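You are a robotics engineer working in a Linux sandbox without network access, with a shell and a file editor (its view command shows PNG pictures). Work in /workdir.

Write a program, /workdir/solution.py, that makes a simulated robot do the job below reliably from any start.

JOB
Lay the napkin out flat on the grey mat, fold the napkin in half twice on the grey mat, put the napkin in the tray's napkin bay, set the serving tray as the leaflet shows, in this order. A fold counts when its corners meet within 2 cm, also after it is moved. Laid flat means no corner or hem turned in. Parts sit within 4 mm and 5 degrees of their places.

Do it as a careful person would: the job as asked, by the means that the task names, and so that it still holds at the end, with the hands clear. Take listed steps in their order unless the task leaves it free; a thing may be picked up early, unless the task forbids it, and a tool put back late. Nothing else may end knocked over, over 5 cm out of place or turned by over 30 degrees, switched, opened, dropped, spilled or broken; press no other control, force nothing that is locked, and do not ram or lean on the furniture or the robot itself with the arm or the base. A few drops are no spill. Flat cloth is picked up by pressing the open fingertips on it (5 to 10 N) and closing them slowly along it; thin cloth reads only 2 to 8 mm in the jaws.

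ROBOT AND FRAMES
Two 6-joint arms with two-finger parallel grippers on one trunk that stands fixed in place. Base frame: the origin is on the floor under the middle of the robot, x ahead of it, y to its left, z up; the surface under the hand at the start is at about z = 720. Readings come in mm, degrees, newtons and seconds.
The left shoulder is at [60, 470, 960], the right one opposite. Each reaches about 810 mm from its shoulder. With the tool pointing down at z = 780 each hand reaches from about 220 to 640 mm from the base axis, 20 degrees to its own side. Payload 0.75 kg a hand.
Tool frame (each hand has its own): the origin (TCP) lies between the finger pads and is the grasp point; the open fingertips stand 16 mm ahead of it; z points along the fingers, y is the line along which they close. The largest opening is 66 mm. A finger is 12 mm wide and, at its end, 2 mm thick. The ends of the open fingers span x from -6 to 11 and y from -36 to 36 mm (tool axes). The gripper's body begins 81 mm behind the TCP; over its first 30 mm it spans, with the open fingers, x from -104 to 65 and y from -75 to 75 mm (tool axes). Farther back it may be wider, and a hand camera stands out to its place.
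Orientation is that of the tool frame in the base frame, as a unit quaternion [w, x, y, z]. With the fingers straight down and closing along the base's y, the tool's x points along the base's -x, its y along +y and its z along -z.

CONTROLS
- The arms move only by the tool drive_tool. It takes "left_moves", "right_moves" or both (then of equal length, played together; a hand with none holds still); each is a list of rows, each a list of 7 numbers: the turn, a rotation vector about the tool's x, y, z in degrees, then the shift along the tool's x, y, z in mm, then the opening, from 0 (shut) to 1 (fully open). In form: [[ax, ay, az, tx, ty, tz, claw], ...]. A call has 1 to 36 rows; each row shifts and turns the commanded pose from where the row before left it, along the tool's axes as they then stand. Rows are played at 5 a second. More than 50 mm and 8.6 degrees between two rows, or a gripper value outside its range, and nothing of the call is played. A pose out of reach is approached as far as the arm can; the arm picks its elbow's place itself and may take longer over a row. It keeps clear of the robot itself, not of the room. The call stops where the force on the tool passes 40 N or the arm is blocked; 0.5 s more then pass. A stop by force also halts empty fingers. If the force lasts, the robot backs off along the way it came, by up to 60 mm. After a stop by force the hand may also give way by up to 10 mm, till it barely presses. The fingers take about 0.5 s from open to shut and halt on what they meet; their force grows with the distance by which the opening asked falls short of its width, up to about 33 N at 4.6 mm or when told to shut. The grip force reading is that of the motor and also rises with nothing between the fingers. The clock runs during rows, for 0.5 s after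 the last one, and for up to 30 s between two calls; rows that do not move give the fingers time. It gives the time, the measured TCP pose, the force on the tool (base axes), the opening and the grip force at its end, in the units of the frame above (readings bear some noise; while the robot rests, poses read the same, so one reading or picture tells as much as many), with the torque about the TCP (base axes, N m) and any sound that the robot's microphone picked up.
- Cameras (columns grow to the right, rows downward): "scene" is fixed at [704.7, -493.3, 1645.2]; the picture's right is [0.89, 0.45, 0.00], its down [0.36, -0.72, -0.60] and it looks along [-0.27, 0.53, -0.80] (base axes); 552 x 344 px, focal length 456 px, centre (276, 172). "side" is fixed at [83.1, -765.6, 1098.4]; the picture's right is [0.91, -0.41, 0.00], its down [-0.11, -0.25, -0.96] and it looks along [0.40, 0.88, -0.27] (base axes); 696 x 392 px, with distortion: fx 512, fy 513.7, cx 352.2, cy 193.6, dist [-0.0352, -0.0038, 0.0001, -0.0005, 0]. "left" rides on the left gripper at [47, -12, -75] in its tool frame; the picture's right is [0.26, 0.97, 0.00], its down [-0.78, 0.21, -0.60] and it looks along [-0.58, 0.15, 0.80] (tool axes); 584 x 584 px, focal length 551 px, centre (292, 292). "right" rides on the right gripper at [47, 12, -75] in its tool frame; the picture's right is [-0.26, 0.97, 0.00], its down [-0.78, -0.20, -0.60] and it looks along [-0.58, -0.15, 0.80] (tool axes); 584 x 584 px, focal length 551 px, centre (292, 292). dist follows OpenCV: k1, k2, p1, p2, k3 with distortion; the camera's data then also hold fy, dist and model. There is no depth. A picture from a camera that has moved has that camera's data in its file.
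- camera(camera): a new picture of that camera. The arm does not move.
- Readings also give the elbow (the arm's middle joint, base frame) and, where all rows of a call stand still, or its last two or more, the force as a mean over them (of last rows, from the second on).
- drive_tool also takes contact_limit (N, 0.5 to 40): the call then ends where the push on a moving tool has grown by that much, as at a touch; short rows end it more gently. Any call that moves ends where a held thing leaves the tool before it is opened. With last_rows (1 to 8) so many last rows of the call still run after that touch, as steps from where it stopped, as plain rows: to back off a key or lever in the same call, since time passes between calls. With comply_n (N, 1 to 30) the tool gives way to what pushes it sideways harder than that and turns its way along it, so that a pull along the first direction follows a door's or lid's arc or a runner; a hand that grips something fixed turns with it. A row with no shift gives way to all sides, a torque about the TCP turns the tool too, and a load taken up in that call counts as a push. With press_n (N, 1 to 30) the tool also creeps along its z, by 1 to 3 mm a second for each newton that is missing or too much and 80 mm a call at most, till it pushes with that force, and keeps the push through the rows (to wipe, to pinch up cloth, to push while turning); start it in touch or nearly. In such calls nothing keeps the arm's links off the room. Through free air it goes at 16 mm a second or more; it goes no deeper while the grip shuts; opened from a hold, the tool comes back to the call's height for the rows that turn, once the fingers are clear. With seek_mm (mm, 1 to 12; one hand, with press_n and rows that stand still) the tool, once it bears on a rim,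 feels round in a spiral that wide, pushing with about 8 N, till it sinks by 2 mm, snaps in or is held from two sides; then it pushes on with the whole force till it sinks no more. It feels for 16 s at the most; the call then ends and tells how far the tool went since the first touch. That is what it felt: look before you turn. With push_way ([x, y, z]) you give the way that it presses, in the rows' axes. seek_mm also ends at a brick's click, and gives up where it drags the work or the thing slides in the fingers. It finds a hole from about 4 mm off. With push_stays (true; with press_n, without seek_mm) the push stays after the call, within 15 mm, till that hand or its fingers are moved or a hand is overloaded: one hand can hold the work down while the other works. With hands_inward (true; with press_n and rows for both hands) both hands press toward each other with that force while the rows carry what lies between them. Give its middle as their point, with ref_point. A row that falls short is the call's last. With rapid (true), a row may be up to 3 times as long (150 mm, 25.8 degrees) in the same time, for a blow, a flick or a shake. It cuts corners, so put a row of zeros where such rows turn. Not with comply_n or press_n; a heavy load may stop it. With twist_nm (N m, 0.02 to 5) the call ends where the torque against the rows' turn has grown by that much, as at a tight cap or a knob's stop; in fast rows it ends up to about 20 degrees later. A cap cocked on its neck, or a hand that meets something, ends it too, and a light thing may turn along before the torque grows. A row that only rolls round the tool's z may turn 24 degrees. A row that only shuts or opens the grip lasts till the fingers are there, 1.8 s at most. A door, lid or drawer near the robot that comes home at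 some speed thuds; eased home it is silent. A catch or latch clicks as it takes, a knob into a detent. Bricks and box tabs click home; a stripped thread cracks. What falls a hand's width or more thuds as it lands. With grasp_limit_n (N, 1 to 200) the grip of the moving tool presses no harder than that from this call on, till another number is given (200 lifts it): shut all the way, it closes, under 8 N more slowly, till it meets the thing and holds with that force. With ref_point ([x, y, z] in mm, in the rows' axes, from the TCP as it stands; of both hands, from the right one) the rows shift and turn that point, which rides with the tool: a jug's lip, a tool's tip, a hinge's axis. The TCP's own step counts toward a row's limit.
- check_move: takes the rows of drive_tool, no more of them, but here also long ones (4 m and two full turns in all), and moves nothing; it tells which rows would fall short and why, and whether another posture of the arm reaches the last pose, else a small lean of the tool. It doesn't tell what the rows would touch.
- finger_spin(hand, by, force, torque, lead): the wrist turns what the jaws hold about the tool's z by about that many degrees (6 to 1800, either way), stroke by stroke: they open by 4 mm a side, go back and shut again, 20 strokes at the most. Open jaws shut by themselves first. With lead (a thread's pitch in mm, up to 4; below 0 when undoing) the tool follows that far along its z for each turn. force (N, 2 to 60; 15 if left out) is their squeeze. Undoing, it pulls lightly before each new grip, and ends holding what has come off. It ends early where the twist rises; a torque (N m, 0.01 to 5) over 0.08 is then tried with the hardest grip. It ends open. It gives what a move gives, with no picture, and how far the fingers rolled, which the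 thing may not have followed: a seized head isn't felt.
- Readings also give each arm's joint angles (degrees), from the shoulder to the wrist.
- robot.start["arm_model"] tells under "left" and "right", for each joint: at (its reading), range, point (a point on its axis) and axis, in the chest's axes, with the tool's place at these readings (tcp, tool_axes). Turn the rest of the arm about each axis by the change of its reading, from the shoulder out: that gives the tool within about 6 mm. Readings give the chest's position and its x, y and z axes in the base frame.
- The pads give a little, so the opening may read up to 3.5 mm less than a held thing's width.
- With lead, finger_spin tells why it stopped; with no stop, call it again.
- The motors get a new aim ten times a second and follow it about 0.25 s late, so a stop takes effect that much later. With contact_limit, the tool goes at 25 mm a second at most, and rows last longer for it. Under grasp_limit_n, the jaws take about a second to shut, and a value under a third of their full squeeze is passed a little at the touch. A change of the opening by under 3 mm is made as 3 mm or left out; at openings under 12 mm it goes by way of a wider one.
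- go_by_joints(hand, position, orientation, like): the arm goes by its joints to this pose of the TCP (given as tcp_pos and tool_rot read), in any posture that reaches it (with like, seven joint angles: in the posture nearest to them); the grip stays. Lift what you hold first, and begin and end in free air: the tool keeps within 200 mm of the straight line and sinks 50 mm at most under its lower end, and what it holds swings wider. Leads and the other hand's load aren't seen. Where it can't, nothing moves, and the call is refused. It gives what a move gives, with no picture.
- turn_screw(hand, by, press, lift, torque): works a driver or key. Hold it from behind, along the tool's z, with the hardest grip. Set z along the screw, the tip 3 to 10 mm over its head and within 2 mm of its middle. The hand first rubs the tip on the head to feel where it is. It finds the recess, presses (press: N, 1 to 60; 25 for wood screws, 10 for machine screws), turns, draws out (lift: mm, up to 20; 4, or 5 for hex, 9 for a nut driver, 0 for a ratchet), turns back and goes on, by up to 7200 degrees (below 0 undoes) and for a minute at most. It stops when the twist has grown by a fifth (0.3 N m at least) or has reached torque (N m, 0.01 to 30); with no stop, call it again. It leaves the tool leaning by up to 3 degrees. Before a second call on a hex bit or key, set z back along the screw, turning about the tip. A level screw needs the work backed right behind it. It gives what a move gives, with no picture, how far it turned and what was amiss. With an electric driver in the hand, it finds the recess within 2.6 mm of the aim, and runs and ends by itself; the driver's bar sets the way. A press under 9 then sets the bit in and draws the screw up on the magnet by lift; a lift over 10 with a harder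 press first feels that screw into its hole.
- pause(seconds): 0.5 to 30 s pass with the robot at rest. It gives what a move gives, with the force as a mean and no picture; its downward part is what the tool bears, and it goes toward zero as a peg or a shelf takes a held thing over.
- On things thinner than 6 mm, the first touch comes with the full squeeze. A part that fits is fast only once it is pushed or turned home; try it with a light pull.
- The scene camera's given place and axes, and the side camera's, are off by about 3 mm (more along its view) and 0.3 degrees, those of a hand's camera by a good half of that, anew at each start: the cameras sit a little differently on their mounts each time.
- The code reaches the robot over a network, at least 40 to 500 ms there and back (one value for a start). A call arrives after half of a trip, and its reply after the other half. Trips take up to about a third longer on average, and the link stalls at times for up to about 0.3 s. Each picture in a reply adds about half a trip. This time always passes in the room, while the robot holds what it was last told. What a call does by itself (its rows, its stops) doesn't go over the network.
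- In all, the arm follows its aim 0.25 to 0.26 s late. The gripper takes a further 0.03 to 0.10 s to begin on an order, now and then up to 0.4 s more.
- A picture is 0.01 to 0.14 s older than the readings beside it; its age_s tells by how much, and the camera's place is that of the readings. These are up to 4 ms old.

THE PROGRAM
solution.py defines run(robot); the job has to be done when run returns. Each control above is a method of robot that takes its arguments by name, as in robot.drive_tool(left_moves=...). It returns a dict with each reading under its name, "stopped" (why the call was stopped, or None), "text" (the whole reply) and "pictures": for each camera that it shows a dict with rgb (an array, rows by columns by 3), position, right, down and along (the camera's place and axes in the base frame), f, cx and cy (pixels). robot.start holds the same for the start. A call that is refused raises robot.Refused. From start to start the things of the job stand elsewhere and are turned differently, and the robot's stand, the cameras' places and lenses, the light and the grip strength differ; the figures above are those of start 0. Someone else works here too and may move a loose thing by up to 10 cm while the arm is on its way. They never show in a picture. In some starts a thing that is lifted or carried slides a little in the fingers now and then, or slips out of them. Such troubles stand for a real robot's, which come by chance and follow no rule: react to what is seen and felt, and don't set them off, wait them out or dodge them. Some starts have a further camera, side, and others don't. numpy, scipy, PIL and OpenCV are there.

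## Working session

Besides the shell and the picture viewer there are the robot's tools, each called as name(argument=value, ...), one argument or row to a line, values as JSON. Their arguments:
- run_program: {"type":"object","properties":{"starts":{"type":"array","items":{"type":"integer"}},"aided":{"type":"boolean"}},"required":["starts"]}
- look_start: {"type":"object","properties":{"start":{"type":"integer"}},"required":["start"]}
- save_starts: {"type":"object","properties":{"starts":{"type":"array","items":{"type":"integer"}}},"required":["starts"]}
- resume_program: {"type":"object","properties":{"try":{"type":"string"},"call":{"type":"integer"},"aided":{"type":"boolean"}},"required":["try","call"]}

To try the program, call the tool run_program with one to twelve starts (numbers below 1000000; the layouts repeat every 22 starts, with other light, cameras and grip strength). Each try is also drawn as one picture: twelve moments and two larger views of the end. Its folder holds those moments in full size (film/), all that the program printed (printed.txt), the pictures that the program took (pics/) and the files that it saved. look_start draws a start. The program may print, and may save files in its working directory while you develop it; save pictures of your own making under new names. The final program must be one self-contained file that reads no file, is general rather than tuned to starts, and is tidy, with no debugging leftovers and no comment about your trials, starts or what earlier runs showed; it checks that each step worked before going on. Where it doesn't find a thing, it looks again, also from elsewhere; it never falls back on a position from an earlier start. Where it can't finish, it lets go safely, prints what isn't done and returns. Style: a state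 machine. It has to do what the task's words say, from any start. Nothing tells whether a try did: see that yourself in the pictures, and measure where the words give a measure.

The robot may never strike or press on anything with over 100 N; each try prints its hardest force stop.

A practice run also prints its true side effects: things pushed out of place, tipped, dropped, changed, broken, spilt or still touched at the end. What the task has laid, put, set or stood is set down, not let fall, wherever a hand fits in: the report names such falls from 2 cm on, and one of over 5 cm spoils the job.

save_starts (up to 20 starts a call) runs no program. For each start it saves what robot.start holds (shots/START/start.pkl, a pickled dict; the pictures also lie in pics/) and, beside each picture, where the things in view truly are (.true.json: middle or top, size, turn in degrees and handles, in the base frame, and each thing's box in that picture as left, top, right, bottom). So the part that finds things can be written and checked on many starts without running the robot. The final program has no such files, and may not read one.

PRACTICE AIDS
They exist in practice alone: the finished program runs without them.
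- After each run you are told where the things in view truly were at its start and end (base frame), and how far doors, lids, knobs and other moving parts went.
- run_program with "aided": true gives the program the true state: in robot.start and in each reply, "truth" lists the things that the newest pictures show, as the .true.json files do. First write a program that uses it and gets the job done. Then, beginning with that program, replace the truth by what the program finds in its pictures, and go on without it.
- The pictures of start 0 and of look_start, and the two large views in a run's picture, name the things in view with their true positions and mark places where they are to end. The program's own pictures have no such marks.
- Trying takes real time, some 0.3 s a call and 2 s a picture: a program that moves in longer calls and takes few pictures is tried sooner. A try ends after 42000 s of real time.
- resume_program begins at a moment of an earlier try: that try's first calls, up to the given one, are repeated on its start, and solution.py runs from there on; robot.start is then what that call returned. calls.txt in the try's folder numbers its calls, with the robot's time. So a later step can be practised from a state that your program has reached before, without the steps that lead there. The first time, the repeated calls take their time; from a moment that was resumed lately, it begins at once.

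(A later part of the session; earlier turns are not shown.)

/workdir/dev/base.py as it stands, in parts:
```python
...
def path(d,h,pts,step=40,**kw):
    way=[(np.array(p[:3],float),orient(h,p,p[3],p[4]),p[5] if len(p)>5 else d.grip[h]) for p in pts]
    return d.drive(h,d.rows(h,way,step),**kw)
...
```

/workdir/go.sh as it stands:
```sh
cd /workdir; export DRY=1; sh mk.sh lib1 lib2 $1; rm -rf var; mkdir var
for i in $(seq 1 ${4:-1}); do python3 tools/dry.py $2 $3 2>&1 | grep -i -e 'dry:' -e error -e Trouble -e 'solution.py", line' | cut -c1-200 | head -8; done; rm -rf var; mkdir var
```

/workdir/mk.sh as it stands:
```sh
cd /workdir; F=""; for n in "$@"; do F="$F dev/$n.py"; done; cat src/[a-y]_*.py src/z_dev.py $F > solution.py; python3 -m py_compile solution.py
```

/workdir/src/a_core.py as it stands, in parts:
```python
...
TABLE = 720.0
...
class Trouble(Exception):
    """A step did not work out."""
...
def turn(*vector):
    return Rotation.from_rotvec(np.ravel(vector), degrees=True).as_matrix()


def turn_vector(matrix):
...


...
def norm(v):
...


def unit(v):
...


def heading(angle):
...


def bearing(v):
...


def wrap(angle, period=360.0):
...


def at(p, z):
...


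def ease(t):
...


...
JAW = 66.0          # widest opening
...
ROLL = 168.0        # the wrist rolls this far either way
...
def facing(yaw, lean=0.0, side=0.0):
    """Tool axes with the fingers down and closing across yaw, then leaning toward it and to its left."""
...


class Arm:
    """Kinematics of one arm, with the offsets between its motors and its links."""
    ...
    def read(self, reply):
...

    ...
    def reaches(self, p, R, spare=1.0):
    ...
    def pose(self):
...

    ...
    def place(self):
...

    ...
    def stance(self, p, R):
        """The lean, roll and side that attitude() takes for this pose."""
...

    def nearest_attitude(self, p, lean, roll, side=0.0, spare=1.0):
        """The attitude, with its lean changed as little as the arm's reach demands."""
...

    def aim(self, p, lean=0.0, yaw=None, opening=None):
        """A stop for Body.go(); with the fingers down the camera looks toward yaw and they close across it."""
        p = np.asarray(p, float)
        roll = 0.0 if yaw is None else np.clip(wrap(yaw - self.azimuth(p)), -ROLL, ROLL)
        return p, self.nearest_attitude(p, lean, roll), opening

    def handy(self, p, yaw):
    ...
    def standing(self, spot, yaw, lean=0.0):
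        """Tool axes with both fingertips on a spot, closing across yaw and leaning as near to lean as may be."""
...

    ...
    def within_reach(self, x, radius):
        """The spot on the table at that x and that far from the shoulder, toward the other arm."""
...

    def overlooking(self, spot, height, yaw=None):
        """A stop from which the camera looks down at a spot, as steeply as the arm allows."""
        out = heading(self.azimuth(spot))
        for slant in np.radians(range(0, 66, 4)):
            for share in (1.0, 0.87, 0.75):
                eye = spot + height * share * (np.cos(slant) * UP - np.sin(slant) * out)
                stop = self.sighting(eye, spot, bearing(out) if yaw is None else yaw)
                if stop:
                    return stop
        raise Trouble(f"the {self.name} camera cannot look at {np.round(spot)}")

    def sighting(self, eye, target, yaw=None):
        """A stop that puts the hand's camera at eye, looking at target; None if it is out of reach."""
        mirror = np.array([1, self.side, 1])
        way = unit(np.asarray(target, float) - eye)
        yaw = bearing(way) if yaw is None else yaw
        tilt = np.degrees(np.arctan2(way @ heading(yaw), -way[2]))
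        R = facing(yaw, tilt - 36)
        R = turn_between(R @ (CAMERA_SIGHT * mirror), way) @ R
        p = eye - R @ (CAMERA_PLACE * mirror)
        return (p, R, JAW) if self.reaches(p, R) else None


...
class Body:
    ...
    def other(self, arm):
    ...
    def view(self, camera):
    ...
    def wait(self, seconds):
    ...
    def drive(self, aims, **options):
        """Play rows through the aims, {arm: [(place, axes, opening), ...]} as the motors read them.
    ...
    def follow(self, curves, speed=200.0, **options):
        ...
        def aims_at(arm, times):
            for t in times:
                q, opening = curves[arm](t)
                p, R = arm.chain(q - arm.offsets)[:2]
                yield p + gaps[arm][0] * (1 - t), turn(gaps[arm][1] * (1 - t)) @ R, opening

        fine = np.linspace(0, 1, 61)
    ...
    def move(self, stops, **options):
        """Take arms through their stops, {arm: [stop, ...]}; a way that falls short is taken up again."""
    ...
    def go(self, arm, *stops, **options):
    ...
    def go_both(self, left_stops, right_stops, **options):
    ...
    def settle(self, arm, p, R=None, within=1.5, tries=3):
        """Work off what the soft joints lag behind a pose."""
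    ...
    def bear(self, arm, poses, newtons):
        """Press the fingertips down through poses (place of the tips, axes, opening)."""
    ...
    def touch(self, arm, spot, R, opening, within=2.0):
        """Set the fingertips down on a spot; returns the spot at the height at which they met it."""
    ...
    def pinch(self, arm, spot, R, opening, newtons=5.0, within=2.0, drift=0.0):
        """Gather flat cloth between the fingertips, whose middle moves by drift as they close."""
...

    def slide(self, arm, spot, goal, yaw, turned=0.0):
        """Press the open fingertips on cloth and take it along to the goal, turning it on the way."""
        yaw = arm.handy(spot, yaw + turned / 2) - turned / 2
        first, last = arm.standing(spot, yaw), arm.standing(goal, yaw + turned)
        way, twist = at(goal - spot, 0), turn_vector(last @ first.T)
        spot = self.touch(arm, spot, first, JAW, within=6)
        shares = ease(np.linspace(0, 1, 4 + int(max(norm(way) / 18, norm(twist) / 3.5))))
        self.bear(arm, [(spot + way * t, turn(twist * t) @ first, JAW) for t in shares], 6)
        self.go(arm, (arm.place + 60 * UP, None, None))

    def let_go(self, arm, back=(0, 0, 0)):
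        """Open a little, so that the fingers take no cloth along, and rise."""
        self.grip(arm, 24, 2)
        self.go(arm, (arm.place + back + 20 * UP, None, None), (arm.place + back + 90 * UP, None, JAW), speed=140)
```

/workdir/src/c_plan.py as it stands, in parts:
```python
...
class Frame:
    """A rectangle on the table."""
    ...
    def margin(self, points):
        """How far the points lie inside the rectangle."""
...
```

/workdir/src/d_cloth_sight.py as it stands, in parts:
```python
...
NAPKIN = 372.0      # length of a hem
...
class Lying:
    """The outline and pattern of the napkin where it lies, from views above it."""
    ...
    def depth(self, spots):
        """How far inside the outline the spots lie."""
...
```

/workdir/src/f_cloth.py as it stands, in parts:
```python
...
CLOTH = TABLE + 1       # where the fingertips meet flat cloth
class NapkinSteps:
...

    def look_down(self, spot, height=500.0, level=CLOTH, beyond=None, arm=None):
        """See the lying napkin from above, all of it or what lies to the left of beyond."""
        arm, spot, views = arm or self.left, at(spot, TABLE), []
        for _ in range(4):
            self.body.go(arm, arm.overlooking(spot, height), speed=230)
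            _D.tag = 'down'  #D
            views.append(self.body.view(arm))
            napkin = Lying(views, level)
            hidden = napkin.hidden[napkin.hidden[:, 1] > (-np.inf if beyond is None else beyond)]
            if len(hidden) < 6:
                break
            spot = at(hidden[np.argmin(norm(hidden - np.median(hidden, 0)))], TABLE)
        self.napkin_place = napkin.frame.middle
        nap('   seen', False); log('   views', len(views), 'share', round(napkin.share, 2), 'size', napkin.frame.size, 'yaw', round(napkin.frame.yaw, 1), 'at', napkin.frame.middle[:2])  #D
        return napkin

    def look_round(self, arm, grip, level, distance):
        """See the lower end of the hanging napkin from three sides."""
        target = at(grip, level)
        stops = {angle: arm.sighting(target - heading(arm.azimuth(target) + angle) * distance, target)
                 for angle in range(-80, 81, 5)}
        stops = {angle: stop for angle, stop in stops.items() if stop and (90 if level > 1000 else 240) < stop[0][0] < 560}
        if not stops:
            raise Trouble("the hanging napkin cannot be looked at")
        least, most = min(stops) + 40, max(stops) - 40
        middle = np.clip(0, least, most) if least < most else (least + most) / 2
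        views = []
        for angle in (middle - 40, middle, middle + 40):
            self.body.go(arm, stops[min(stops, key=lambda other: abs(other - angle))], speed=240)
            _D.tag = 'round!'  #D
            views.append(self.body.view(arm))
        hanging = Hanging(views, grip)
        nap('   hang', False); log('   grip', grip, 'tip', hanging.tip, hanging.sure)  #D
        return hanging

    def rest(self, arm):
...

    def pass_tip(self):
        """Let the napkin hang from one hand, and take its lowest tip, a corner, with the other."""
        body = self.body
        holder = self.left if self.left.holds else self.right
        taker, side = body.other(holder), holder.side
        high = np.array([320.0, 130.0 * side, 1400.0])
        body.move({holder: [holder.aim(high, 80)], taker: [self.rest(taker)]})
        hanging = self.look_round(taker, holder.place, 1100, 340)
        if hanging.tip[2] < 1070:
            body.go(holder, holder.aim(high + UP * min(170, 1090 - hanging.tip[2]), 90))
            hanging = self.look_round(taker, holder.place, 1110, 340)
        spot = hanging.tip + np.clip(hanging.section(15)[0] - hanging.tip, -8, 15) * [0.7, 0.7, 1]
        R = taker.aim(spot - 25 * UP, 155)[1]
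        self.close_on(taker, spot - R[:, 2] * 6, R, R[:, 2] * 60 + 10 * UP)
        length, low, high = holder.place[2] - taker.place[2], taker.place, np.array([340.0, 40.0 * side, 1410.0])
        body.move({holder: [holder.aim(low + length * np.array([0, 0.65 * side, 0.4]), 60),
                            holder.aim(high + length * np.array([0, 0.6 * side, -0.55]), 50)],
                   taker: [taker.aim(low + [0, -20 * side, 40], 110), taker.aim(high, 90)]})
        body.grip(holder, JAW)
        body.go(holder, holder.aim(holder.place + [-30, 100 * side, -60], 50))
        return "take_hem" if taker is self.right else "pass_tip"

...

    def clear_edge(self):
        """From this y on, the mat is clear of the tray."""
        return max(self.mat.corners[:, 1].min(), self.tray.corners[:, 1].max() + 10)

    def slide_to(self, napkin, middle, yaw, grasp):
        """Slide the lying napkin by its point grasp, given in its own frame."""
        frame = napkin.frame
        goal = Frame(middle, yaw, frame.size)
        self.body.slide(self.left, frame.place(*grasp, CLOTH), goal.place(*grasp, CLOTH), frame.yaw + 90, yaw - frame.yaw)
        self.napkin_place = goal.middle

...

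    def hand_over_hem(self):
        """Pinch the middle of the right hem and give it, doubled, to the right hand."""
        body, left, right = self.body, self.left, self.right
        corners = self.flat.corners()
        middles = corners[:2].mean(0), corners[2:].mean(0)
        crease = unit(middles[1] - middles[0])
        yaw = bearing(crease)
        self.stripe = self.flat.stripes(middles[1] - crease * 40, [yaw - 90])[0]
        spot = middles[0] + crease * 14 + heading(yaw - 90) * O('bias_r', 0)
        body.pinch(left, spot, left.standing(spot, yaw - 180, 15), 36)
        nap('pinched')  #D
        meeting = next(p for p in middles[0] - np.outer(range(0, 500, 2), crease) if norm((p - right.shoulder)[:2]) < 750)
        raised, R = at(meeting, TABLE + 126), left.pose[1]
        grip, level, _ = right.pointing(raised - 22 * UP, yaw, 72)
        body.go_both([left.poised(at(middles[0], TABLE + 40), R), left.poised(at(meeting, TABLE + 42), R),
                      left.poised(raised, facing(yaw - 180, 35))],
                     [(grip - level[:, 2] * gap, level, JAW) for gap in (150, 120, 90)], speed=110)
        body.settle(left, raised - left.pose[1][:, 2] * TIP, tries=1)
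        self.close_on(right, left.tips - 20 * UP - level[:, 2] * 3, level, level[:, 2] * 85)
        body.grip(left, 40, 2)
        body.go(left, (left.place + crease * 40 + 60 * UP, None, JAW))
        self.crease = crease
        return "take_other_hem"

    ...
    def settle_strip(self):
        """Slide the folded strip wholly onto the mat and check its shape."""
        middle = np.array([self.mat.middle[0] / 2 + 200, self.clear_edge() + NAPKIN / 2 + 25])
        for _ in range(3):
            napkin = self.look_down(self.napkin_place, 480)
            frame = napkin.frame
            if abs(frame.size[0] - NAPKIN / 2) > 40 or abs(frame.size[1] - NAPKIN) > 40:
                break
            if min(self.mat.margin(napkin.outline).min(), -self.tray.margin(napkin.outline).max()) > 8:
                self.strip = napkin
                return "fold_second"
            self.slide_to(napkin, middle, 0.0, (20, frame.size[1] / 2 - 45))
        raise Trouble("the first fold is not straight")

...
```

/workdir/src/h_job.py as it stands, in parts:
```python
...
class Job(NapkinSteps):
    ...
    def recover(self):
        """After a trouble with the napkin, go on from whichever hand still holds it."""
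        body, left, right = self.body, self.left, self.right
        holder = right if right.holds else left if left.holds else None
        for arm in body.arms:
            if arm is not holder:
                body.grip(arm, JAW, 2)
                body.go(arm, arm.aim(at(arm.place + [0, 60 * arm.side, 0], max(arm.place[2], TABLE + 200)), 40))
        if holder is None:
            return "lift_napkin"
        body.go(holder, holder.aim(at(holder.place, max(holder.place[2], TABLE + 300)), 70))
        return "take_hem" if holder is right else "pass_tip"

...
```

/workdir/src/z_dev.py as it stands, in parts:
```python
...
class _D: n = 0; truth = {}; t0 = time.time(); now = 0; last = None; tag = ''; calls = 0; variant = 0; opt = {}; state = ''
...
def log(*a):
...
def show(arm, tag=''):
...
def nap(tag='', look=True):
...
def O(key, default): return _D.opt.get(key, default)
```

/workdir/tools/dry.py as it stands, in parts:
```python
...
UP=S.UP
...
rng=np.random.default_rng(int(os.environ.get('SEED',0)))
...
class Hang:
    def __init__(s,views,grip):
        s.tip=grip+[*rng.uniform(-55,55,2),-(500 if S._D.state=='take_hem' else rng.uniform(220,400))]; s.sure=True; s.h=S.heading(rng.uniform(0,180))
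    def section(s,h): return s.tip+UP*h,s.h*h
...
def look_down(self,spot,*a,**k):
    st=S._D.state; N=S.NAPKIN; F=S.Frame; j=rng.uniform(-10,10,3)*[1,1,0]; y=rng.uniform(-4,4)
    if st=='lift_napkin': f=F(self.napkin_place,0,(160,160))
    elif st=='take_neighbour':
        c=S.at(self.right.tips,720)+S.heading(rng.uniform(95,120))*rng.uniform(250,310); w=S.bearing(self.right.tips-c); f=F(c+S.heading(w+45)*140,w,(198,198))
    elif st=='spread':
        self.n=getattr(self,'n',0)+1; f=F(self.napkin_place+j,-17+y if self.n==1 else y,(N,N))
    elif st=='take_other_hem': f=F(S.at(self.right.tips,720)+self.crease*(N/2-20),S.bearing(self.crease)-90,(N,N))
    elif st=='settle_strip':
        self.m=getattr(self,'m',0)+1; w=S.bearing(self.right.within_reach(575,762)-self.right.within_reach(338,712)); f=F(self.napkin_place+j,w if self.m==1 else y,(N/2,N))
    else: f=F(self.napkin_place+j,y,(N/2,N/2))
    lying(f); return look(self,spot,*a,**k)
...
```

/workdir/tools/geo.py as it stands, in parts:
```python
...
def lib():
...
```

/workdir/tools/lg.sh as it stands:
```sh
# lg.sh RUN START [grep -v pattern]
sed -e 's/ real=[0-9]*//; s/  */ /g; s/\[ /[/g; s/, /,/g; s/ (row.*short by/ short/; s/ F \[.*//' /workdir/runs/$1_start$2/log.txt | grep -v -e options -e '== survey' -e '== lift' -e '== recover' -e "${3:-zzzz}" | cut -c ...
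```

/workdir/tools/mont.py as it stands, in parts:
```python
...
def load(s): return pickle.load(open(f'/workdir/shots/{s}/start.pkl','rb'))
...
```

View /workdir/start0/pics/000_scene.png

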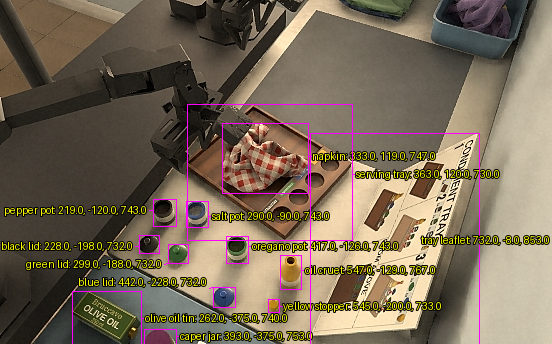

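```bash
cd /workdir && cat tools/geo.py && sh tools/lg.sh 103 5 | head -120
```

```text
import sys;sys.path.insert(0,'/workdir/tools')
from mont import *
from scipy.spatial.transform import Rotation as Rot
from scipy.optimize import least_squares
np.set_printoptions(suppress=True,precision=2,linewidth=200)
def camR(p):
    R=np.array([p['right'],p['down'],p['along']]).T
    u,_,vt=np.linalg.svd(R); return u@vt
def proj(p,X,R=None,C=None):
    R=camR(p) if R is None else R; C=p['position'] if C is None else C
    c=(np.atleast_2d(X)-C)@R
    x=c[:,:2]/c[:,2:]
    if 'dist' in p:
        k=p['dist'];r2=(x**2).sum(1,keepdims=True);x=x*(1+k[0]*r2+k[1]*r2**2)
    return x*[p['f'],p.get('fy',p['f'])]+[p['cx'],p['cy']]
def circ(c,r,n=40):
    a=np.linspace(0,2*np.pi,n);return np.c_[c[0]+r*np.cos(a),c[1]+r*np.sin(a),np.full(n,c[2])]
def trayT(t):
    a=np.radians(t['yaw']+90);R=np.array([[np.cos(a),-np.sin(a),0],[np.sin(a),np.cos(a),0],[0,0,1]])
    return lambda X:np.atleast_2d(X)@R.T+[t['centre'][0],t['centre'][1],0]
def draw(im,p,X,col=(0,255,255),R=None,C=None,s=1):
    R_=camR(p) if R is None else R; C_=p['position'] if C is None else C
    if (((X-C_)@R_)[:,2]<10).any(): return
    u=proj(p,X,R,C)
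    cv2.polylines(im,[np.round((u*s-0.5)*16).astype(np.int32)],False,col,1,cv2.LINE_AA,4)
def overlay(p,T,R=None,C=None):
    im=p['rgb'].copy();f=trayT(T['serving tray'])
    rect=np.array([[-165,-135,740],[165,-135,740],[165,135,740],[-165,135,740],[-165,-135,740.]])
    for i in range(4): draw(im,p,f(np.linspace(rect[i],rect[i+1],2)),R=R,C=C)
    for k,r,z in [('salt pot',22,766),('oregano pot',22,766),('pepper pot',22,766),('oil cruet',11,815),('blue lid',22,728),('green lid',22,728),('black lid',22,728),('yellow stopper',11.5,744)]:
        draw(im,p,circ([*T[k]['centre'][:2],z],r),R=R,C=C)
    return im
def ortho(p,x0,x1,y0,y1,z,res=1.0,f=None,R=None,C=None):
    xs=np.arange(x1,x0,-res);ys=np.arange(y1,y0,-res)
    X=np.stack([*np.meshgrid(xs,ys,indexing='ij'),np.full((len(xs),len(ys)),float(z))],-1).reshape(-1,3)
    if f: X=f(X)
    u=(proj(p,X,R,C)-0.5).reshape(len(xs),len(ys),2).astype(np.float32)
    return cv2.remap(p['rgb'],u[...,0],u[...,1],cv2.INTER_CUBIC)
def grid(im,x1,y1,res,step=50):
    im=im.copy()
    for x in np.arange(np.floor(x1/step)*step,x1-im.shape[0]*res,-step):
        r=int((x1-x)/res);cv2.line(im,(0,r),(12,r),(0,255,255),1);cv2.putText(im,str(int(x)),(14,r+4),0,0.4,(0,255,255),1)
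    for y in np.arange(np.floor(y1/step)*step,y1-im.shape[1]*res,-step):
        r=int((y1-y)/res);cv2.line(im,(r,0),(r,12),(0,255,255),1);cv2.putText(im,str(int(y)),(r-10,24),0,0.4,(0,255,255),1)
    return im
import types
def lib():
    m=types.ModuleType('lib'); src=''.join(open(f).read() for f in sorted(glob.glob('/workdir/src/[a-y]_*.py')))
    exec(compile(src,'lib','exec'),m.__dict__); return m
_model=load(0)['arm_model']
def mkview(S,p):
    arm=None
    if p['cam'] in('left','right'):
        st=dict(p['read']);st['arm_model']=_model
        arm=S.Arm(p['cam'],st)
        if 'cal' in p: arm.offsets,arm.mount=p['cal'][p['cam']]
    return S.View(p['cam'],p,arm)
def tr(p,name):
    for t in p['truth'] or []:
        if t['name']==name: return t
def marked(S,p):
    v=mkview(S,p);im=p['rgb'].copy();n=tr(p,'napkin')
    if n:
        for k,u in enumerate(v.project(np.array(n['own_corners']))):
            if abs(u).max()<3000:
                cv2.circle(im,tuple(int(x) for x in u),6,(0,255,255),1);cv2.putText(im,str(k),(int(u[0])+7,int(u[1])),0,0.5,(0,255,255),1)
    return im
def vortho(v,x0,x1,y0,y1,z=721,res=1.0):
    xs=np.arange(x1,x0,-res);ys=np.arange(y1,y0,-res)
    X=np.stack([*np.meshgrid(xs,ys,indexing='ij'),np.full((len(xs),len(ys)),float(z))],-1)
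    u=v.project(X).astype(np.float32)
    return cv2.remap(v.rgb,u[...,0],u[...,1],cv2.INTER_CUBIC)
def topview(S,p,box=(250,750,0,600),res=1.0):
    im=grid(vortho(mkview(S,p),*box,721,res),box[1],box[3],res);n=tr(p,'napkin')
    if n:
        for k,c in enumerate(n['own_corners']):
            u=(int((box[3]-c[1])/res),int((box[1]-c[0])/res));cv2.circle(im,u,4,(0,255,255),1);cv2.putText(im,str(k),(u[0]+5,u[1]),0,0.5,(0,255,255),1)
    return im
import re
def survey(S,s,run=101):
    P=pics(f'{run}:{s}'); txt=open(rundir(f'{run}:{s}')+'/printed.txt').read(); L=[l for l in txt.splitlines() if l.startswith('[')]
    cal={n:[np.array(json.loads(x)) for x in re.findall(r'\[.*?\]',l)] for n,l in zip(('left','right'),L)}
    T={}
    for p in P:
        p['cal']=cal
        for t in p['truth']: T[t['name']]=t
    return [mkview(S,p) for p in P if p['cam']!='scene'],T
[29] seen NAP [[318,256,727],[360,88,727],[408,152,797],[498,263,727]] open 0.21 top 803.0
[29] views 2 share 0.2 size [213. 210.] yaw -3.9 at [412.2 157. ]
[33] == pass_tip t=56.5
[40] hang NAP [[308,212,1197],[308,64,1173],[313,151,1396],[357,122,1207]] open 0.09 top 1426.0
[40] grip [317.9 133.1 1398.6] tip [267.9 55.1 1167.6] True
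[46] closed right [276.3 64.3 1176.8] lean 152.9 side 2.3 yaw 69.7 w 0.8
[49] == take_hem t=82.9
[56] hang NAP [[423,52,1044],[347,43,1403],[301,80,1061],[299,5,891]] open 0.12 top 1409.0
[56] grip [336.8 35.6 1412.9] tip [302.8 -6.4 889.9] True
[56] section [310.8 3.3 949.9] [-21.8 48.9 0. ] grip [291.1 47.6 949.9] yaw -66
[62] closed left [291.9 47.1 948.4] lean 79.6 side -6.6 yaw -66.4 w 1.7
[62] == lay_double t=100.2
[65] hung NAP [[367,468,723],[304,258,1022],[430,522,794],[434,728,952]] open 0.18 top 1026.0
[68] == take_neighbour t=116.8
[70] seen NAP [[370,451,721],[480,178,891],[594,452,721],[721,572,721]] open 0.51 top 891.0
[70] views 1 share 0.34 size [272.8 233. ] yaw 19.7 at [531.1 387.5]
[70] corner [364.3 447.6 721. ] cut 11 apart 338 held -68 -66
[76] pinch [398.4 448.3 720.8] tips [3.4 -1.6 -0.4] w 2.2
[77] == lay_flat t=132.0
[80] curtain NAP [[737,402,1103],[628,59,1122],[658,71,769],[776,418,792]] open 0.14 top 1126.0
[82] laid NAP [[390,498,740],[301,155,794],[632,80,721],[694,446,721]] open 0.84 top 794.0
[85] == spread t=150.8
[93] seen NAP [[331,491,721],[291,138,751],[632,80,721],[694,446,721]] open 0.93 top 751.0
[93] views 4 share 0.95 size [371. 383.3] yaw -8.5 at [481.4 281.7]
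[108] seen NAP [[343,705,721],[310,336,728],[675,302,723],[713,676,721]] open 0.98 top 734.0
[108] views 4 share 0.97 size [373.9 380. ] yaw -5.4 at [506.3 501.6]
[123] seen NAP [[344,718,721],[318,350,728],[688,325,721],[715,699,721]] open 0.98 top 728.0
[123] views 4 share 0.95 size [377.8 382. ] yaw -4.1 at [510.8 521.6]
[123] sides [374. 329.3 382.4 353.1] cuts [3. 6. 4. 33.]
[123] !! spread the napkin does not lie flat
[136] seen NAP [[344,718,721],[318,350,728],[688,325,721],[715,699,721]] open 0.98 top 728.0
[136] views 4 share 0.87 size [356.2 371.7] yaw -4.0 at [509.5 522. ]
[143] pinch [514. 520. 720.5] tips [1.6 -2.2 -0. ] w 2.0
[144] == pass_tip t=235.9
[151] hang NAP [[338,76,1145],[301,57,1149],[361,84,1172],[357,91,1174]] open 0.11 top 1414.0
[151] grip [318.6 130.5 1397.8] tip [304.6 32.5 1150.8] True
[157] closed right [304.8 40.6 1160.8] lean 148.1 side 0.6 yaw 65.1 w 1.7
[158] SHORT right hand row 10 short 6.0 mm and 1.0 degrees)
[161] == take_hem t=264.3
[168] hang NAP [[390,4,1049],[368,41,1400],[383,-44,1088],[369,104,903]] open 0.14 top 1410.0
[168] grip [345. 37.9 1411.3] tip [363. 95.9 908.3] True
[168] section [355.5 95.2 968.3] [62. 3.2 0. ] grip [298.5 92.2 968.3] yaw 3
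[174] closed left [298.6 92. 968.8] lean 39.1 side 70.2 yaw 3.7 w 1.7
[174] == lay_double t=283.6
[177] hung NAP [[380,563,805],[311,252,1006],[376,452,742],[480,716,971]] open 0.17 top 1045.0
[180] == take_neighbour t=301.0
[182] seen NAP [[471,481,722],[481,171,871],[370,422,721],[716,569,721]] open 0.5 top 893.0
[182] views 1 share 0.34 size [284.2 228.8] yaw 21.7 at [530.9 377. ]
[182] corner [360.8 419.2 721. ] cut 3 apart 317 held -66 -62
[188] pinch [394.9 421.4 720.4] tips [0.2 0.6 0.1] w 2.0
[189] == lay_flat t=321.2
[192] curtain NAP [[683,73,764],[626,77,1095],[735,390,1108],[780,420,791]] open 0.11 top 1124.0
[194] laid NAP [[609,51,741],[295,159,780],[390,492,749],[707,408,721]] open 0.79 top 791.0
[197] == spread t=340.6
[205] seen NAP [[611,50,741],[297,223,749],[351,480,721],[707,408,721]] open 0.81 top 757.0
[205] views 4 share 0.83 size [368.7 381.4] yaw -12.6 at [479.8 265.6]
[220] seen NAP [[701,314,721],[329,331,729],[348,696,723],[714,689,721]] open 0.98 top 729.0
[220] views 4 share 0.98 size [377.5 381.5] yaw -2.0 at [515.5 507.3]
[235] seen NAP [[706,333,721],[334,342,729],[345,708,723],[712,708,721]] open 0.98 top 729.0
[235] views 4 share 0.98 size [384.3 381.3] yaw -1.4 at [521.4 522.9]
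[235] sides [370.9 385.7 377.8 369.1] cuts [4. 6. 4. 4.]
[235] == hand_over_hem t=392.9
[241] pinch [516.3 348. 723. ] tips [-1.4 -0.5 -0.3] w 2.2
[242] pinched NAP [[688,324,721],[351,334,729],[343,704,724],[713,700,721]] open 0.94 top 736.0
[250] closed right [512.3 122.5 824.7] lean 69.3 side 17.8 yaw 67.0 w 3.4
[252] == take_other_hem t=428.0
[256] seen NAP [[612,65,741],[421,139,727],[341,432,724],[708,430,721]] open 0.72 top 861.0
[256] views 2 share 0.55 size [367.4 265.9] yaw 3.4 at [522.8 325. ]
[256] corners [702.5 428.2 721. ] [332. 431. 721.] 371
[256] stripe 3.1 0.034 0.039
[262] pinch [517.3 440. 720.8] tips [0.8 0.1 -0.1] w 2.0
[263] pinched NAP [[613,68,740],[421,139,727],[356,440,722],[695,436,721]] open 0.69 top 859.0
[263] == fold_first t=445.5
[266] hang1 NAP [[578,62,789],[552,77,791],[697,413,756],[718,406,756]] open 0.12 top 973.0
[268] laid1 NAP [[430,105,727],[436,110,727],[622,427,721],[626,423,721]] open 0.39 top 840.0
[273] == settle_strip t=465.8
[281] seen NAP [[432,106,727],[438,110,727],[621,427,721],[626,423,721]] open 0.41 top 760.0
[281] views 4 share 0.41 size [187.2 379.4] yaw -23.6 at [462.9 293.5]
[296] seen NAP [[552,319,723],[555,320,721],[579,694,721],[584,693,721]] open 0.47 top 752.0
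[296] views 4 share 0.46 size [190.2 384.1] yaw -1.0 at [479.3 510. ]
[296] == fold_second t=500.1
[302] pinch [471.3 512.1 720.8] tips [-1.1 1.7 -0.3] w 2.5
[303] pinched NAP [[544,344,724],[550,336,721],[573,676,721],[574,670,721]] open 0.4 top 762.0
[306] hang2 NAP [[492,695,760],[486,720,748],[479,731,749],[477,739,760]] open 0.08 top 960.0
[309] == check_square t=532.0
[311] seen NAP [[506,509,721],[502,524,721],[500,529,723],[508,516,722]] open 0.25 top 755.0
[311] views 1 share 0.25 size [188.5 207.8] yaw 2.8 at [414.3 420.8]
[311] == end t=534.1
```

```bash
cd /workdir && cp -r src src_103 && python3 - <<'E'
import re
p='src/a_core.py'; s=open(p).read()
a=s.index('    def overlooking(self'); b=s.index('    def sighting(self')
s=s[:a]+'''    def overlooking(self, spot, height):
        """A stop from which the camera looks down at a spot, as steeply as the arm allows."""
        out = heading(self.azimuth(spot))
        ways = [(slant, share) for slant in range(0, 66, 3) for share in (1.0, 0.88, 0.76)]
        for slant, share in sorted(ways, key=lambda way: way[0] - 200 * way[1]):
            stop = self.sighting(spot + height * share * (turn(np.cross(out, UP) * slant) @ UP), spot, bearing(out))
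            if stop:
                return stop
        raise Trouble(f"the {self.name} camera cannot look at {np.round(spot)}")

'''+s[b:]
s=s.replace('''                yield p + gaps[arm][0] * (1 - t), turn(gaps[arm][1] * (1 - t)) @ R, opening
''','''                left = max(0.0, 1 - 4 * t)
                yield p + gaps[arm][0] * left, turn(gaps[arm][1] * left) @ R, opening
''')
open(p,'w').write(s)

p='src/f_cloth.py'; s=open(p).read()
a=s.index('    def look_down(self'); b=s.index('    def look_round(self')
s=s[:a]+'''    def look_down(self, spot, height=500.0, level=CLOTH, beyond=-np.inf, wide=False):
        """See the lying napkin from above: all of it that lies to the left of beyond."""
        arm, spot, views = self.left, at(spot, TABLE), []
        spots = [spot + heading(arm.azimuth(spot) + side) * 100 for side in (-90, 90)] if wide else [spot]
        while len(views) < len(spots):
            self.body.go(arm, arm.overlooking(spots[len(views)], height), speed=230)
            _D.tag = 'down'  #D
            views.append(self.body.view(arm))
            if len(views) == len(spots):
                napkin = Lying(views, level)
                hidden = napkin.hidden[napkin.hidden[:, 1] > beyond]
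                if len(hidden) > 4 and len(views) < 6:
                    spots.append(at(hidden[np.argmax(norm(hidden[:, None] - spots).min(1))], TABLE))
        self.napkin_place = napkin.frame.middle
        nap('   seen', False); log('   views', len(views), 'share', round(napkin.share, 2), 'size', napkin.frame.size, 'yaw', round(napkin.frame.yaw, 1), 'at', napkin.frame.middle[:2])  #D
        return napkin

'''+s[b:]
a=s.index('    def pass_tip(self'); b=s.index('    def clear_edge(self')
s=s[:a]+'''    def hands(self):
        """The hand that holds the napkin, and the other one."""
        for arm in self.body.arms:
            if arm.holds:
                return arm, self.body.other(arm)
        raise Trouble("the napkin slipped from the hand")

    def aloft(self, arm):
        return arm.aim((340, 40, 1430 + 20 * arm.side), 90)

    def change_hands(self, holder, taker):
        """Raise the napkin's lower end and lower its top before letting go of that, so that nothing drops."""
        body, side = self.body, holder.side
        low, high = taker.place, self.aloft(taker)
        length = holder.place[2] - low[2]
        body.move({holder: [holder.aim(low + length * np.array([0, 0.65 * side, 0.4]), 60),
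                            holder.aim(high[0] + length * np.array([0, 0.6 * side, -0.55]), 50)],
                   taker: [taker.aim(low + [0, -20 * side, 40], 110), high]})
        body.grip(holder, JAW)
        body.go(holder, holder.aim(holder.place + [-30, 100 * side, -60], 50))
        return "take_hem"

    def pass_tip(self):
        """Let the napkin hang from one hand, and take its lowest tip, a corner, with the other."""
        body = self.body
        holder, taker = self.hands()
        high = np.array([320.0, 130.0 * holder.side, 1400.0])
        body.move({holder: [holder.aim(high, 80)], taker: [self.rest(taker)]})
        hanging = self.look_round(taker, holder.place, 1100, 340)
        if hanging.tip[2] < 1070:
            body.go(holder, holder.aim(high + UP * min(170, 1090 - hanging.tip[2]), 90))
            hanging = self.look_round(taker, holder.place, 1110, 340)
        spot = hanging.tip + np.clip(hanging.section(15)[0] - hanging.tip, -8, 15) * [0.7, 0.7, 1]
        half = hanging.section(27)[1]
        R = min((taker.nearest_attitude(spot - 25 * UP, 155, roll) for roll in (0, -30, 30, -60, 60, -85, 85)),
                key=lambda axes: max(abs(axes[:, 1] @ half), 7))
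        log('   half', half, 'across', round(abs(R[:, 1] @ half)))  #D
        self.close_on(taker, spot - R[:, 2] * 6, R, R[:, 2] * 60 + 10 * UP)
        return self.change_hands(holder, taker)

    def close_on(self, arm, grip, R, way):
        """Come along a way to hanging cloth and close on it."""
        lean, roll, side = arm.stance(grip, R)
        before = (grip - way, R if arm.reaches(grip - way, R) else arm.nearest_attitude(grip - way, lean, roll, side), JAW)
        self.body.go(arm, before)
        _D.tag = 'near!'; self.body.view(arm)  #D
        self.body.go(arm, (grip - unit(way) * 6, R, JAW), speed=120)
        self.body.settle(arm, grip, within=3)
        _D.tag = 'at!'; self.body.view(arm)  #D
        self.body.grip(arm, 0, 2)
        show(arm, '   closed')  #D
        if not arm.holds:
            self.body.go(arm, before)
            raise Trouble("the fingers missed the hanging napkin")

    def take_hem(self):
        """With one corner in one hand, take a hem just above the opposite corner, where it hangs singly."""
        holder, taker = self.hands()
        self.body.go(holder, self.aloft(holder))
        hanging = self.look_round(taker, holder.place, holder.place[2] - 480, 290)
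        if holder.place[2] - hanging.tip[2] < 1.15 * NAPKIN:
            return "pass_tip"
        middle, half = hanging.section(48)
        share = O('hem_r', 0.6) if taker is self.right else 0.9
        options = []
        for hem in (middle + half, middle - half):
            for off in range(-40, 41, 10):
                for lean in (115, 100, 85, 70):
                    yaw = bearing(middle - hem) + off
                    R = facing(yaw, lean)
                    grip = hanging.tip + (hem - hanging.tip) * share + R[:, 2] * 4
                    if taker.reaches(grip, R) and taker.reaches(grip - R[:, 2] * 70, R):
                        awkward = max(0, abs(wrap(yaw - taker.azimuth(grip))) - 30)
                        options.append((abs(off) + 0.5 * (115 - lean) + 0.6 * awkward, grip, R))
        if not options:
            raise Trouble("no hem of the hanging napkin is within reach")
        _, grip, R = min(options, key=lambda option: option[0])
        log('   section', middle, half, 'grip', grip, 'yaw', round(bearing(R[:, 2])))  #D
        self.close_on(taker, grip, R, R[:, 2] * 70)
        return "lay_double" if taker is self.right else self.change_hands(holder, taker)

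    def lay_double(self):
        """Lay the napkin down doubled on a slant, which leaves a neighbour of the right hand's corner bare."""
        body, left, right = self.body, self.left, self.right
        chord = min(norm(left.place - right.place), 456)
        radius = 765 + np.clip(0.75 * (self.mat.middle[1] - 520), -120, 0)
        low = np.array([330.0, 20.0, 1020.0])
        lefts = [left.aim(low + (chord - 15) * unit([0.1, 0.4, 0.9]), 80), left.aim(low + (chord - 15) * unit([0.2, 0.9, 0.5]), 50, -50)]
        rights = [right.aim(low, 130, -80), right.aim(low + [0, 40, 10], 110, -90)]
        for azimuth, height, slack in ((72, 315, 0), (68.5, 265, 0), (61, 140, 0), (57, 45, 36)):
            way = heading(azimuth)
            lefts.append(left.aim(at(right.shoulder + way * (radius + chord - slack), TABLE + height), 0, azimuth - 180))
            rights.append(right.aim(at(right.shoulder + way * radius, TABLE + max(height, 180)), 70, azimuth - 90))
        rights[:2] = [(p, right.nearest_attitude(p, lean, roll), None)
                      for p, lean, roll in ((low, 130, -80), (low + [0, 40, 10], 110, -90))]
        body.go_both(lefts[:3], rights[:3], speed=170)
        body.wait(0.5)
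        nap('hung')  #D
        body.go_both(lefts[3:], rights[3:], speed=130)
        if not left.holds or not right.holds:
            raise Trouble("the napkin slipped from a hand")
        self.bare_side = bearing(left.tips - right.tips) + 85
        body.grip(left, JAW, 2)
        body.go(left, left.aim(left.place + [0, 30, 120]))
        return "take_neighbour"

    def take_neighbour(self):
        body, left, right = self.body, self.left, self.right
        napkin = self.look_down(right.tips + heading(self.bare_side - 40) * 290, 400, beyond=np.inf)
        corner, hems, cut = napkin.corner(self.bare_side)
        held, free = sorted(hems, key=lambda hem: -hem @ unit(right.tips - corner))
        log('   corner', corner, 'cut', round(cut), 'apart', round(norm(corner - right.tips)), 'held', round(bearing(held)), round(bearing(right.tips - corner)))  #D
        if cut > 16 or not 0.7 < norm(corner - right.tips) / NAPKIN < 1.1 or held @ unit(at(right.tips - corner, 0)) < 0.9:
            raise Trouble("no neighbouring corner lies bare")
        spot = corner + free * 32 + held * 12
        body.pinch(left, spot, left.standing(spot, bearing(held)), 40, within=4)
        body.go(left, left.aim(left.place + 80 * UP + 20 * held, 0, bearing(held)), speed=120)
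        return "lay_flat"

    def lay_flat(self):
        """Hold the napkin up by two neighbouring corners and draw it down toward the robot."""
        body, left, right = self.body, self.left, self.right
        far = right.within_reach(min(620, self.mat.middle[0] + 130), 768) + 390 * UP
        near = right.within_reach(310, 700) + 80 * UP
        back = unit(at(far - near, 0))
        across = np.cross(UP, back)

        def pair(p, lean, roll, drop=0.0):
            return left.aim(p + across * 342 - drop * UP, 0, bearing(-across)), (p, right.nearest_attitude(p, lean, roll), None)

        high = pair(far + 10 * UP, 70, O('roll_c', -120))
        body.go_both([left.aim((520, 450, 1080), 0, -100), high[0]], [pair(np.array([500.0, 120, 1100]), 70, -100)[1], high[1]], speed=170)
        body.wait(1.5)
        nap('curtain')  #D
        body.go_both(*zip(pair(far - back * 30 - 8 * UP, 70, O('roll_c', -120)), pair(far - back * 190 - 165 * UP, 60, -105),
                          pair(near, 45, -90, 40)), speed=150)
        nap('laid')  #D
        body.drive({left: [(*left.command, opening) for opening in (33, JAW)], right: [(*right.command, opening) for opening in (12, 24)]})
        body.go_both([left.aim(left.place + 130 * UP)], [(right.place - right.pose[1][:, 2] * 90, right.pose[1], None)])
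        body.go(right, self.rest(right), speed=230)
        self.napkin_place = near + (back + across) * NAPKIN / 2
        return "spread"

'''+s[b:]
a=s.index('    def slide_to(self'); b=s.index('    def hand_over_hem(self')
s=s[:a]+'''    def clearance(self, napkin):
        """How far the napkin keeps inside the mat and off the tray."""
        return min(self.mat.margin(napkin.outline).min(), -self.tray.margin(napkin.outline).max())

    def pull(self, napkin, way):
        """Slide the lying napkin that way by its leading edge, so that the rest of it trails."""
        way = at(way, 0)
        spots = napkin.points[napkin.depth(napkin.points) > 30]
        spots = spots[(self.tray.margin(spots) < -45) & (np.maximum(*[norm((spots + end - self.left.shoulder)[:, :2]) for end in (0, way)]) < 660)]
        if not len(spots):
            raise Trouble("the napkin cannot be slid from where it lies")
        offsets = spots - napkin.points.mean(0)
        spot = spots[np.argmax(offsets @ unit(way) - 2 * norm(np.cross(offsets, unit(way))))]
        log('   pull', spot, way)  #D
        self.body.slide(self.left, spot, spot + way, self.left.azimuth(spot + way / 2))
        self.napkin_place = napkin.frame.middle + way

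    def centre_on_mat(self, napkin, size):
        """Slide the napkin, which should have that size, to the mat's near right part."""
        outline = Frame(napkin.frame.middle, napkin.frame.yaw, size).corners
        least = np.array([max(self.mat.corners[:, 0].min(), 230), self.clear_edge(), TABLE])
        room = self.mat.corners.max(0) - least - np.ptp(outline, axis=0)
        self.pull(napkin, least + np.minimum(room / 2, 30) - outline.min(0))

    def spread(self):
        """Slide the napkin onto the mat and draw it smooth."""
        for _ in range(5):
            napkin = self.look_down(self.napkin_place, wide=True)
            frame = napkin.frame
            if napkin.share < 0.7:
                raise Trouble("the napkin does not lie open")
            if self.clearance(napkin) < 6:
                self.centre_on_mat(napkin, (NAPKIN, NAPKIN))
                continue
            corners = napkin.corners()
            sides = norm(corners - np.roll(corners, 1, 0))
            cuts = [napkin.corner(frame.yaw + angle)[2] for angle in (-135, -45, 45, 135)]
            log('   sides', sides, 'cuts', np.round(cuts))  #D
            if napkin.share > 0.93 and max(cuts) < 16 and sides.min() > NAPKIN - 18:
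                self.flat = napkin
                return "hand_over_hem"
            if max(cuts) >= 16:
                break
            self.pull(napkin, heading(frame.yaw + 90 * np.argmin(frame.size)) * 30)
        raise Trouble("the napkin does not lie flat")

'''+s[b:]
s=s.replace('''        middle = np.array([self.mat.middle[0] / 2 + 200, self.clear_edge() + NAPKIN / 2 + 25])
        for _ in range(3):
            napkin = self.look_down(self.napkin_place, 480)''','''        for _ in range(3):
            napkin = self.look_down(self.napkin_place, 480, wide=True)''')
s=s.replace('''            if min(self.mat.margin(napkin.outline).min(), -self.tray.margin(napkin.outline).max()) > 8:
                self.strip = napkin
                return "fold_second"
            self.slide_to(napkin, middle, 0.0, (20, frame.size[1] / 2 - 45))''','''            if self.clearance(napkin) > 6:
                self.strip = napkin
                return "fold_second"
            self.centre_on_mat(napkin, frame.size + [80, 0])''')
s=s.replace('''        lefts = [left.aim(low + (chord - 15) * unit([0.1, 0.4, 0.9]), 80), left.aim(low + (chord - 15) * unit([0.2, 0.9, 0.5]), 50, -50)]
        rights = [right.aim(low, 130, -80), right.aim(low + [0, 40, 10], 110, -90)]
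''','''        lefts = [left.aim(low + (chord - 15) * unit([0.1, 0.4, 0.9]), 80),
                 left.aim(low + [0, 40, 10] + (chord - 15) * unit([0.2, 0.9, 0.5]), 50, -50)]
        rights = [right.rolled(low, 130, -80), right.rolled(low + [0, 40, 10], 110, -90)]
''')
s=s.replace('''        rights[:2] = [(p, right.nearest_attitude(p, lean, roll), None)
                      for p, lean, roll in ((low, 130, -80), (low + [0, 40, 10], 110, -90))]
''','')
s=s.replace("rights.append(right.aim(at(right.shoulder + way * radius, TABLE + max(height, 180)), 70, azimuth - 90))","rights.append(right.rolled(at(right.shoulder + way * radius, TABLE + max(height, 180)), 70, -90))")
s=s.replace("(p, right.nearest_attitude(p, lean, roll), None)\n","right.rolled(p, lean, roll)\n")
s=s.replace("[pair(np.array([500.0, 120, 1100]), 70, -100)[1], high[1]]","[right.rolled((500, 120, 1100), 70, -100), high[1]]")
open(p,'w').write(s)

p='src/a_core.py'; s=open(p).read()
s=s.replace('''        p = np.asarray(p, float)
        roll = 0.0 if yaw is None else np.clip(wrap(yaw - self.azimuth(p)), -ROLL, ROLL)
        return p, self.nearest_attitude(p, lean, roll), opening
''','''        return self.rolled(p, lean, 0.0 if yaw is None else np.clip(wrap(yaw - self.azimuth(p)), -ROLL, ROLL), opening)

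    def rolled(self, p, lean, roll, opening=None):
        p = np.asarray(p, float)
        return p, self.nearest_attitude(p, lean, roll), opening
''')
a=s.index('    def slide(self'); b=s.index('    def let_go(self')
s=s[:a]+'''    def slide(self, arm, spot, goal, yaw):
        """Press the open fingertips on cloth and take it along to the goal."""
        first, last = arm.standing(spot, yaw), arm.standing(goal, yaw)
        way, twist = at(goal - spot, 0), turn_vector(last @ first.T)
        spot = self.touch(arm, spot, first, 40, within=6)
        shares = ease(np.linspace(0, 1, 4 + int(max(norm(way) / 18, norm(twist) / 3.5))))
        self.bear(arm, [(spot + way * t, turn(twist * t) @ first, 40) for t in shares], 6)
        self.go(arm, (arm.place + 60 * UP, None, None))

'''+s[b:]
open(p,'w').write(s)

p='src/h_job.py'; s=open(p).read()
s=s.replace('''        return "take_hem" if holder is right else "pass_tip"''','''        return "take_hem"''')
open(p,'w').write(s)
p='tools/dry.py'; s=open(p).read()
s=s.replace("(500 if S._D.state=='take_hem'","(rng.uniform(460,505) if S._D.state=='take_hem'")
s=s.replace("f=F(self.napkin_place+j,-17+y if self.n==1 else y,(N,N))","f=F(self.napkin_place+j,-17+y,(N,N))")
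s=s.replace("f=F(self.napkin_place+j,w if self.m==1 else y,(N/2,N))","f=F(self.napkin_place+j,w if self.m==1 else -10+y,(N/2,N))")
open(p,'w').write(s)
E
sh mk.sh main && time python3 tools/dry.py "[0,3,5,10,17,18]" 2>&1 | cut -c1-200
```

```text
start 0
    time 269
start 3
    time 244
start 5
    time 286
start 10
    time 271
start 17
    time 266
start 18
    time 272
real	0m21.175s
user	0m23.309s
sys	0m0.518s
```

```bash
cd /workdir && python3 tools/dry.py "[1,2,4,6,7,8,9,11,12,13,14,15,16,19,20,21]" 2>&1 | cut -c1-200 | paste - - | head -30; python3 - <<'E'
import sys;sys.path.insert(0,'tools')
from geo import *
S=lib(); r=S.Arm('right',load(0))
for x in (280,295,310):
  for rad in (690,700,720):
    p=r.within_reach(x,rad)+80*S.UP
    print(x,rad,p,[np.round(r.stance(p,r.nearest_attitude(p,45,roll))[0]) for roll in (-60,-90,-120)])
E
echo '{"all":{"troubles":1,"until":"hand_over_hem","real":1500},"queue":[]}' > plan.json
```

```text
start 1	    time 265
start 2	    time 292
start 4	    time 255
start 6	    time 251
start 7	    time 266
start 8	    time 274
start 9	    time 281
start 11	    time 268
start 12	    time 253
start 13	    time 267
start 14	    time 271
start 15	    spread body low left 741 [655.7 288.6 698.8]
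spread: the napkin does not lie flat	    time 211
start 16	spread: the napkin does not lie flat
    time 214	start 19
    time 279	start 20
    time 256	start 21
    spread body low left 737 [686.4 409.  696.9]	    spread unreachable left [693.8 405.1 696.5] [ 5.9 70.8 41.5 -0.  51.4  0.1]
spread: the napkin does not lie flat	    time 213
280 690 [280.   183.79 800.  ] [np.float64(45.0), np.float64(45.0), np.float64(28.0)]Traceback (most recent call last):
  File "<stdin>", line 7, in <module>
  File "lib", line 229, in nearest_attitude
lib.Trouble: the right hand cannot reach [280. 194. 800.]
```

```bash
cd /workdir && python3 - <<'E'
p='src/f_cloth.py'; s=open(p).read()
a=s.index('    def clearance(self'); b=s.index('    def spread(self')
s=s[:a]+'''    def clearance(self, outline):
        """How far an outline keeps inside the mat and off the tray."""
        return np.minimum(self.mat.margin(outline), -self.tray.margin(outline)).min(-1)

    def pull(self, napkin, way, turned=0.0):
        """Slide the lying napkin that way by its leading edge; taken off its middle line, it turns as it trails."""
        way, middle = at(way, 0), napkin.points.mean(0)
        spots = napkin.points[napkin.depth(napkin.points) > 30]
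        far = np.maximum(*[norm((spots + end - self.left.shoulder)[:, :2]) for end in (0, way)])
        spots = spots[(self.tray.margin(spots) < -45) & (far < 640)]
        if not len(spots):
            raise Trouble("the napkin cannot be slid from where it lies")
        lead = heading(bearing(way) - turned)
        spot = spots[np.argmax((spots - middle) @ lead - 2 * norm(np.cross(spots - middle, lead)))]
        swing = (1 - np.exp(-norm(way) / 300)) * wrap(bearing(way) - bearing(spot - middle))
        goal = middle + way + turn(0, 0, swing) @ (spot - middle)
        log('   pull', spot, goal - spot, 'swing', round(swing))  #D
        self.body.slide(self.left, spot, goal, self.left.azimuth((spot + goal) / 2))
        self.napkin_place = napkin.frame.middle + way

    def centre_on_mat(self, napkin, size):
        """Slide the napkin, which should have that size, clear onto the mat and about square to it."""
        frame = napkin.frame
        corners = Frame((0, 0), 0.6 * frame.yaw, size).corners * [1, 1, 0]
        outline = np.linspace(corners, np.roll(corners, 1, 0), 12).reshape(-1, 3)
        middles = np.array([self.mat.place(x, y) for x in range(-140, 100, 6) for y in range(-140, 140, 6)])
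        middles = middles[middles[:, 0] + outline[:, 0].min() > 235]
        scores = np.minimum(self.clearance(middles[:, None] + outline), 28) - middles[:, :2] @ [0.06, 0.03]
        self.pull(napkin, middles[scores.argmax()] - frame.middle, np.clip(-1.3 * frame.yaw, -25, 25))

'''+s[b:]
s=s.replace('self.clearance(napkin) <','self.clearance(napkin.outline) <').replace('self.clearance(napkin) >','self.clearance(napkin.outline) >')
s=s.replace("near = right.within_reach(310, 700) + 80 * UP","near = right.within_reach(300, 690) + 80 * UP")
open(p,'w').write(s)
p='tools/dry.py'; s=open(p).read()
s=s.replace("f=F(self.napkin_place+j,-17+y,(N,N))","f=F(self.napkin_place+j,(-17 if self.n==1 else -7)+y,(N,N))")
open(p,'w').write(s)
E
sh mk.sh main; python3 tools/dry.py "[3,10,15,16,21,18]" 2>&1 | cut -c1-200 | paste - - | head -30
```

```text
start 3	    time 232
start 10	    time 273
start 15	    time 281
start 16	    time 265
start 21	    time 270
start 18	    time 277
```

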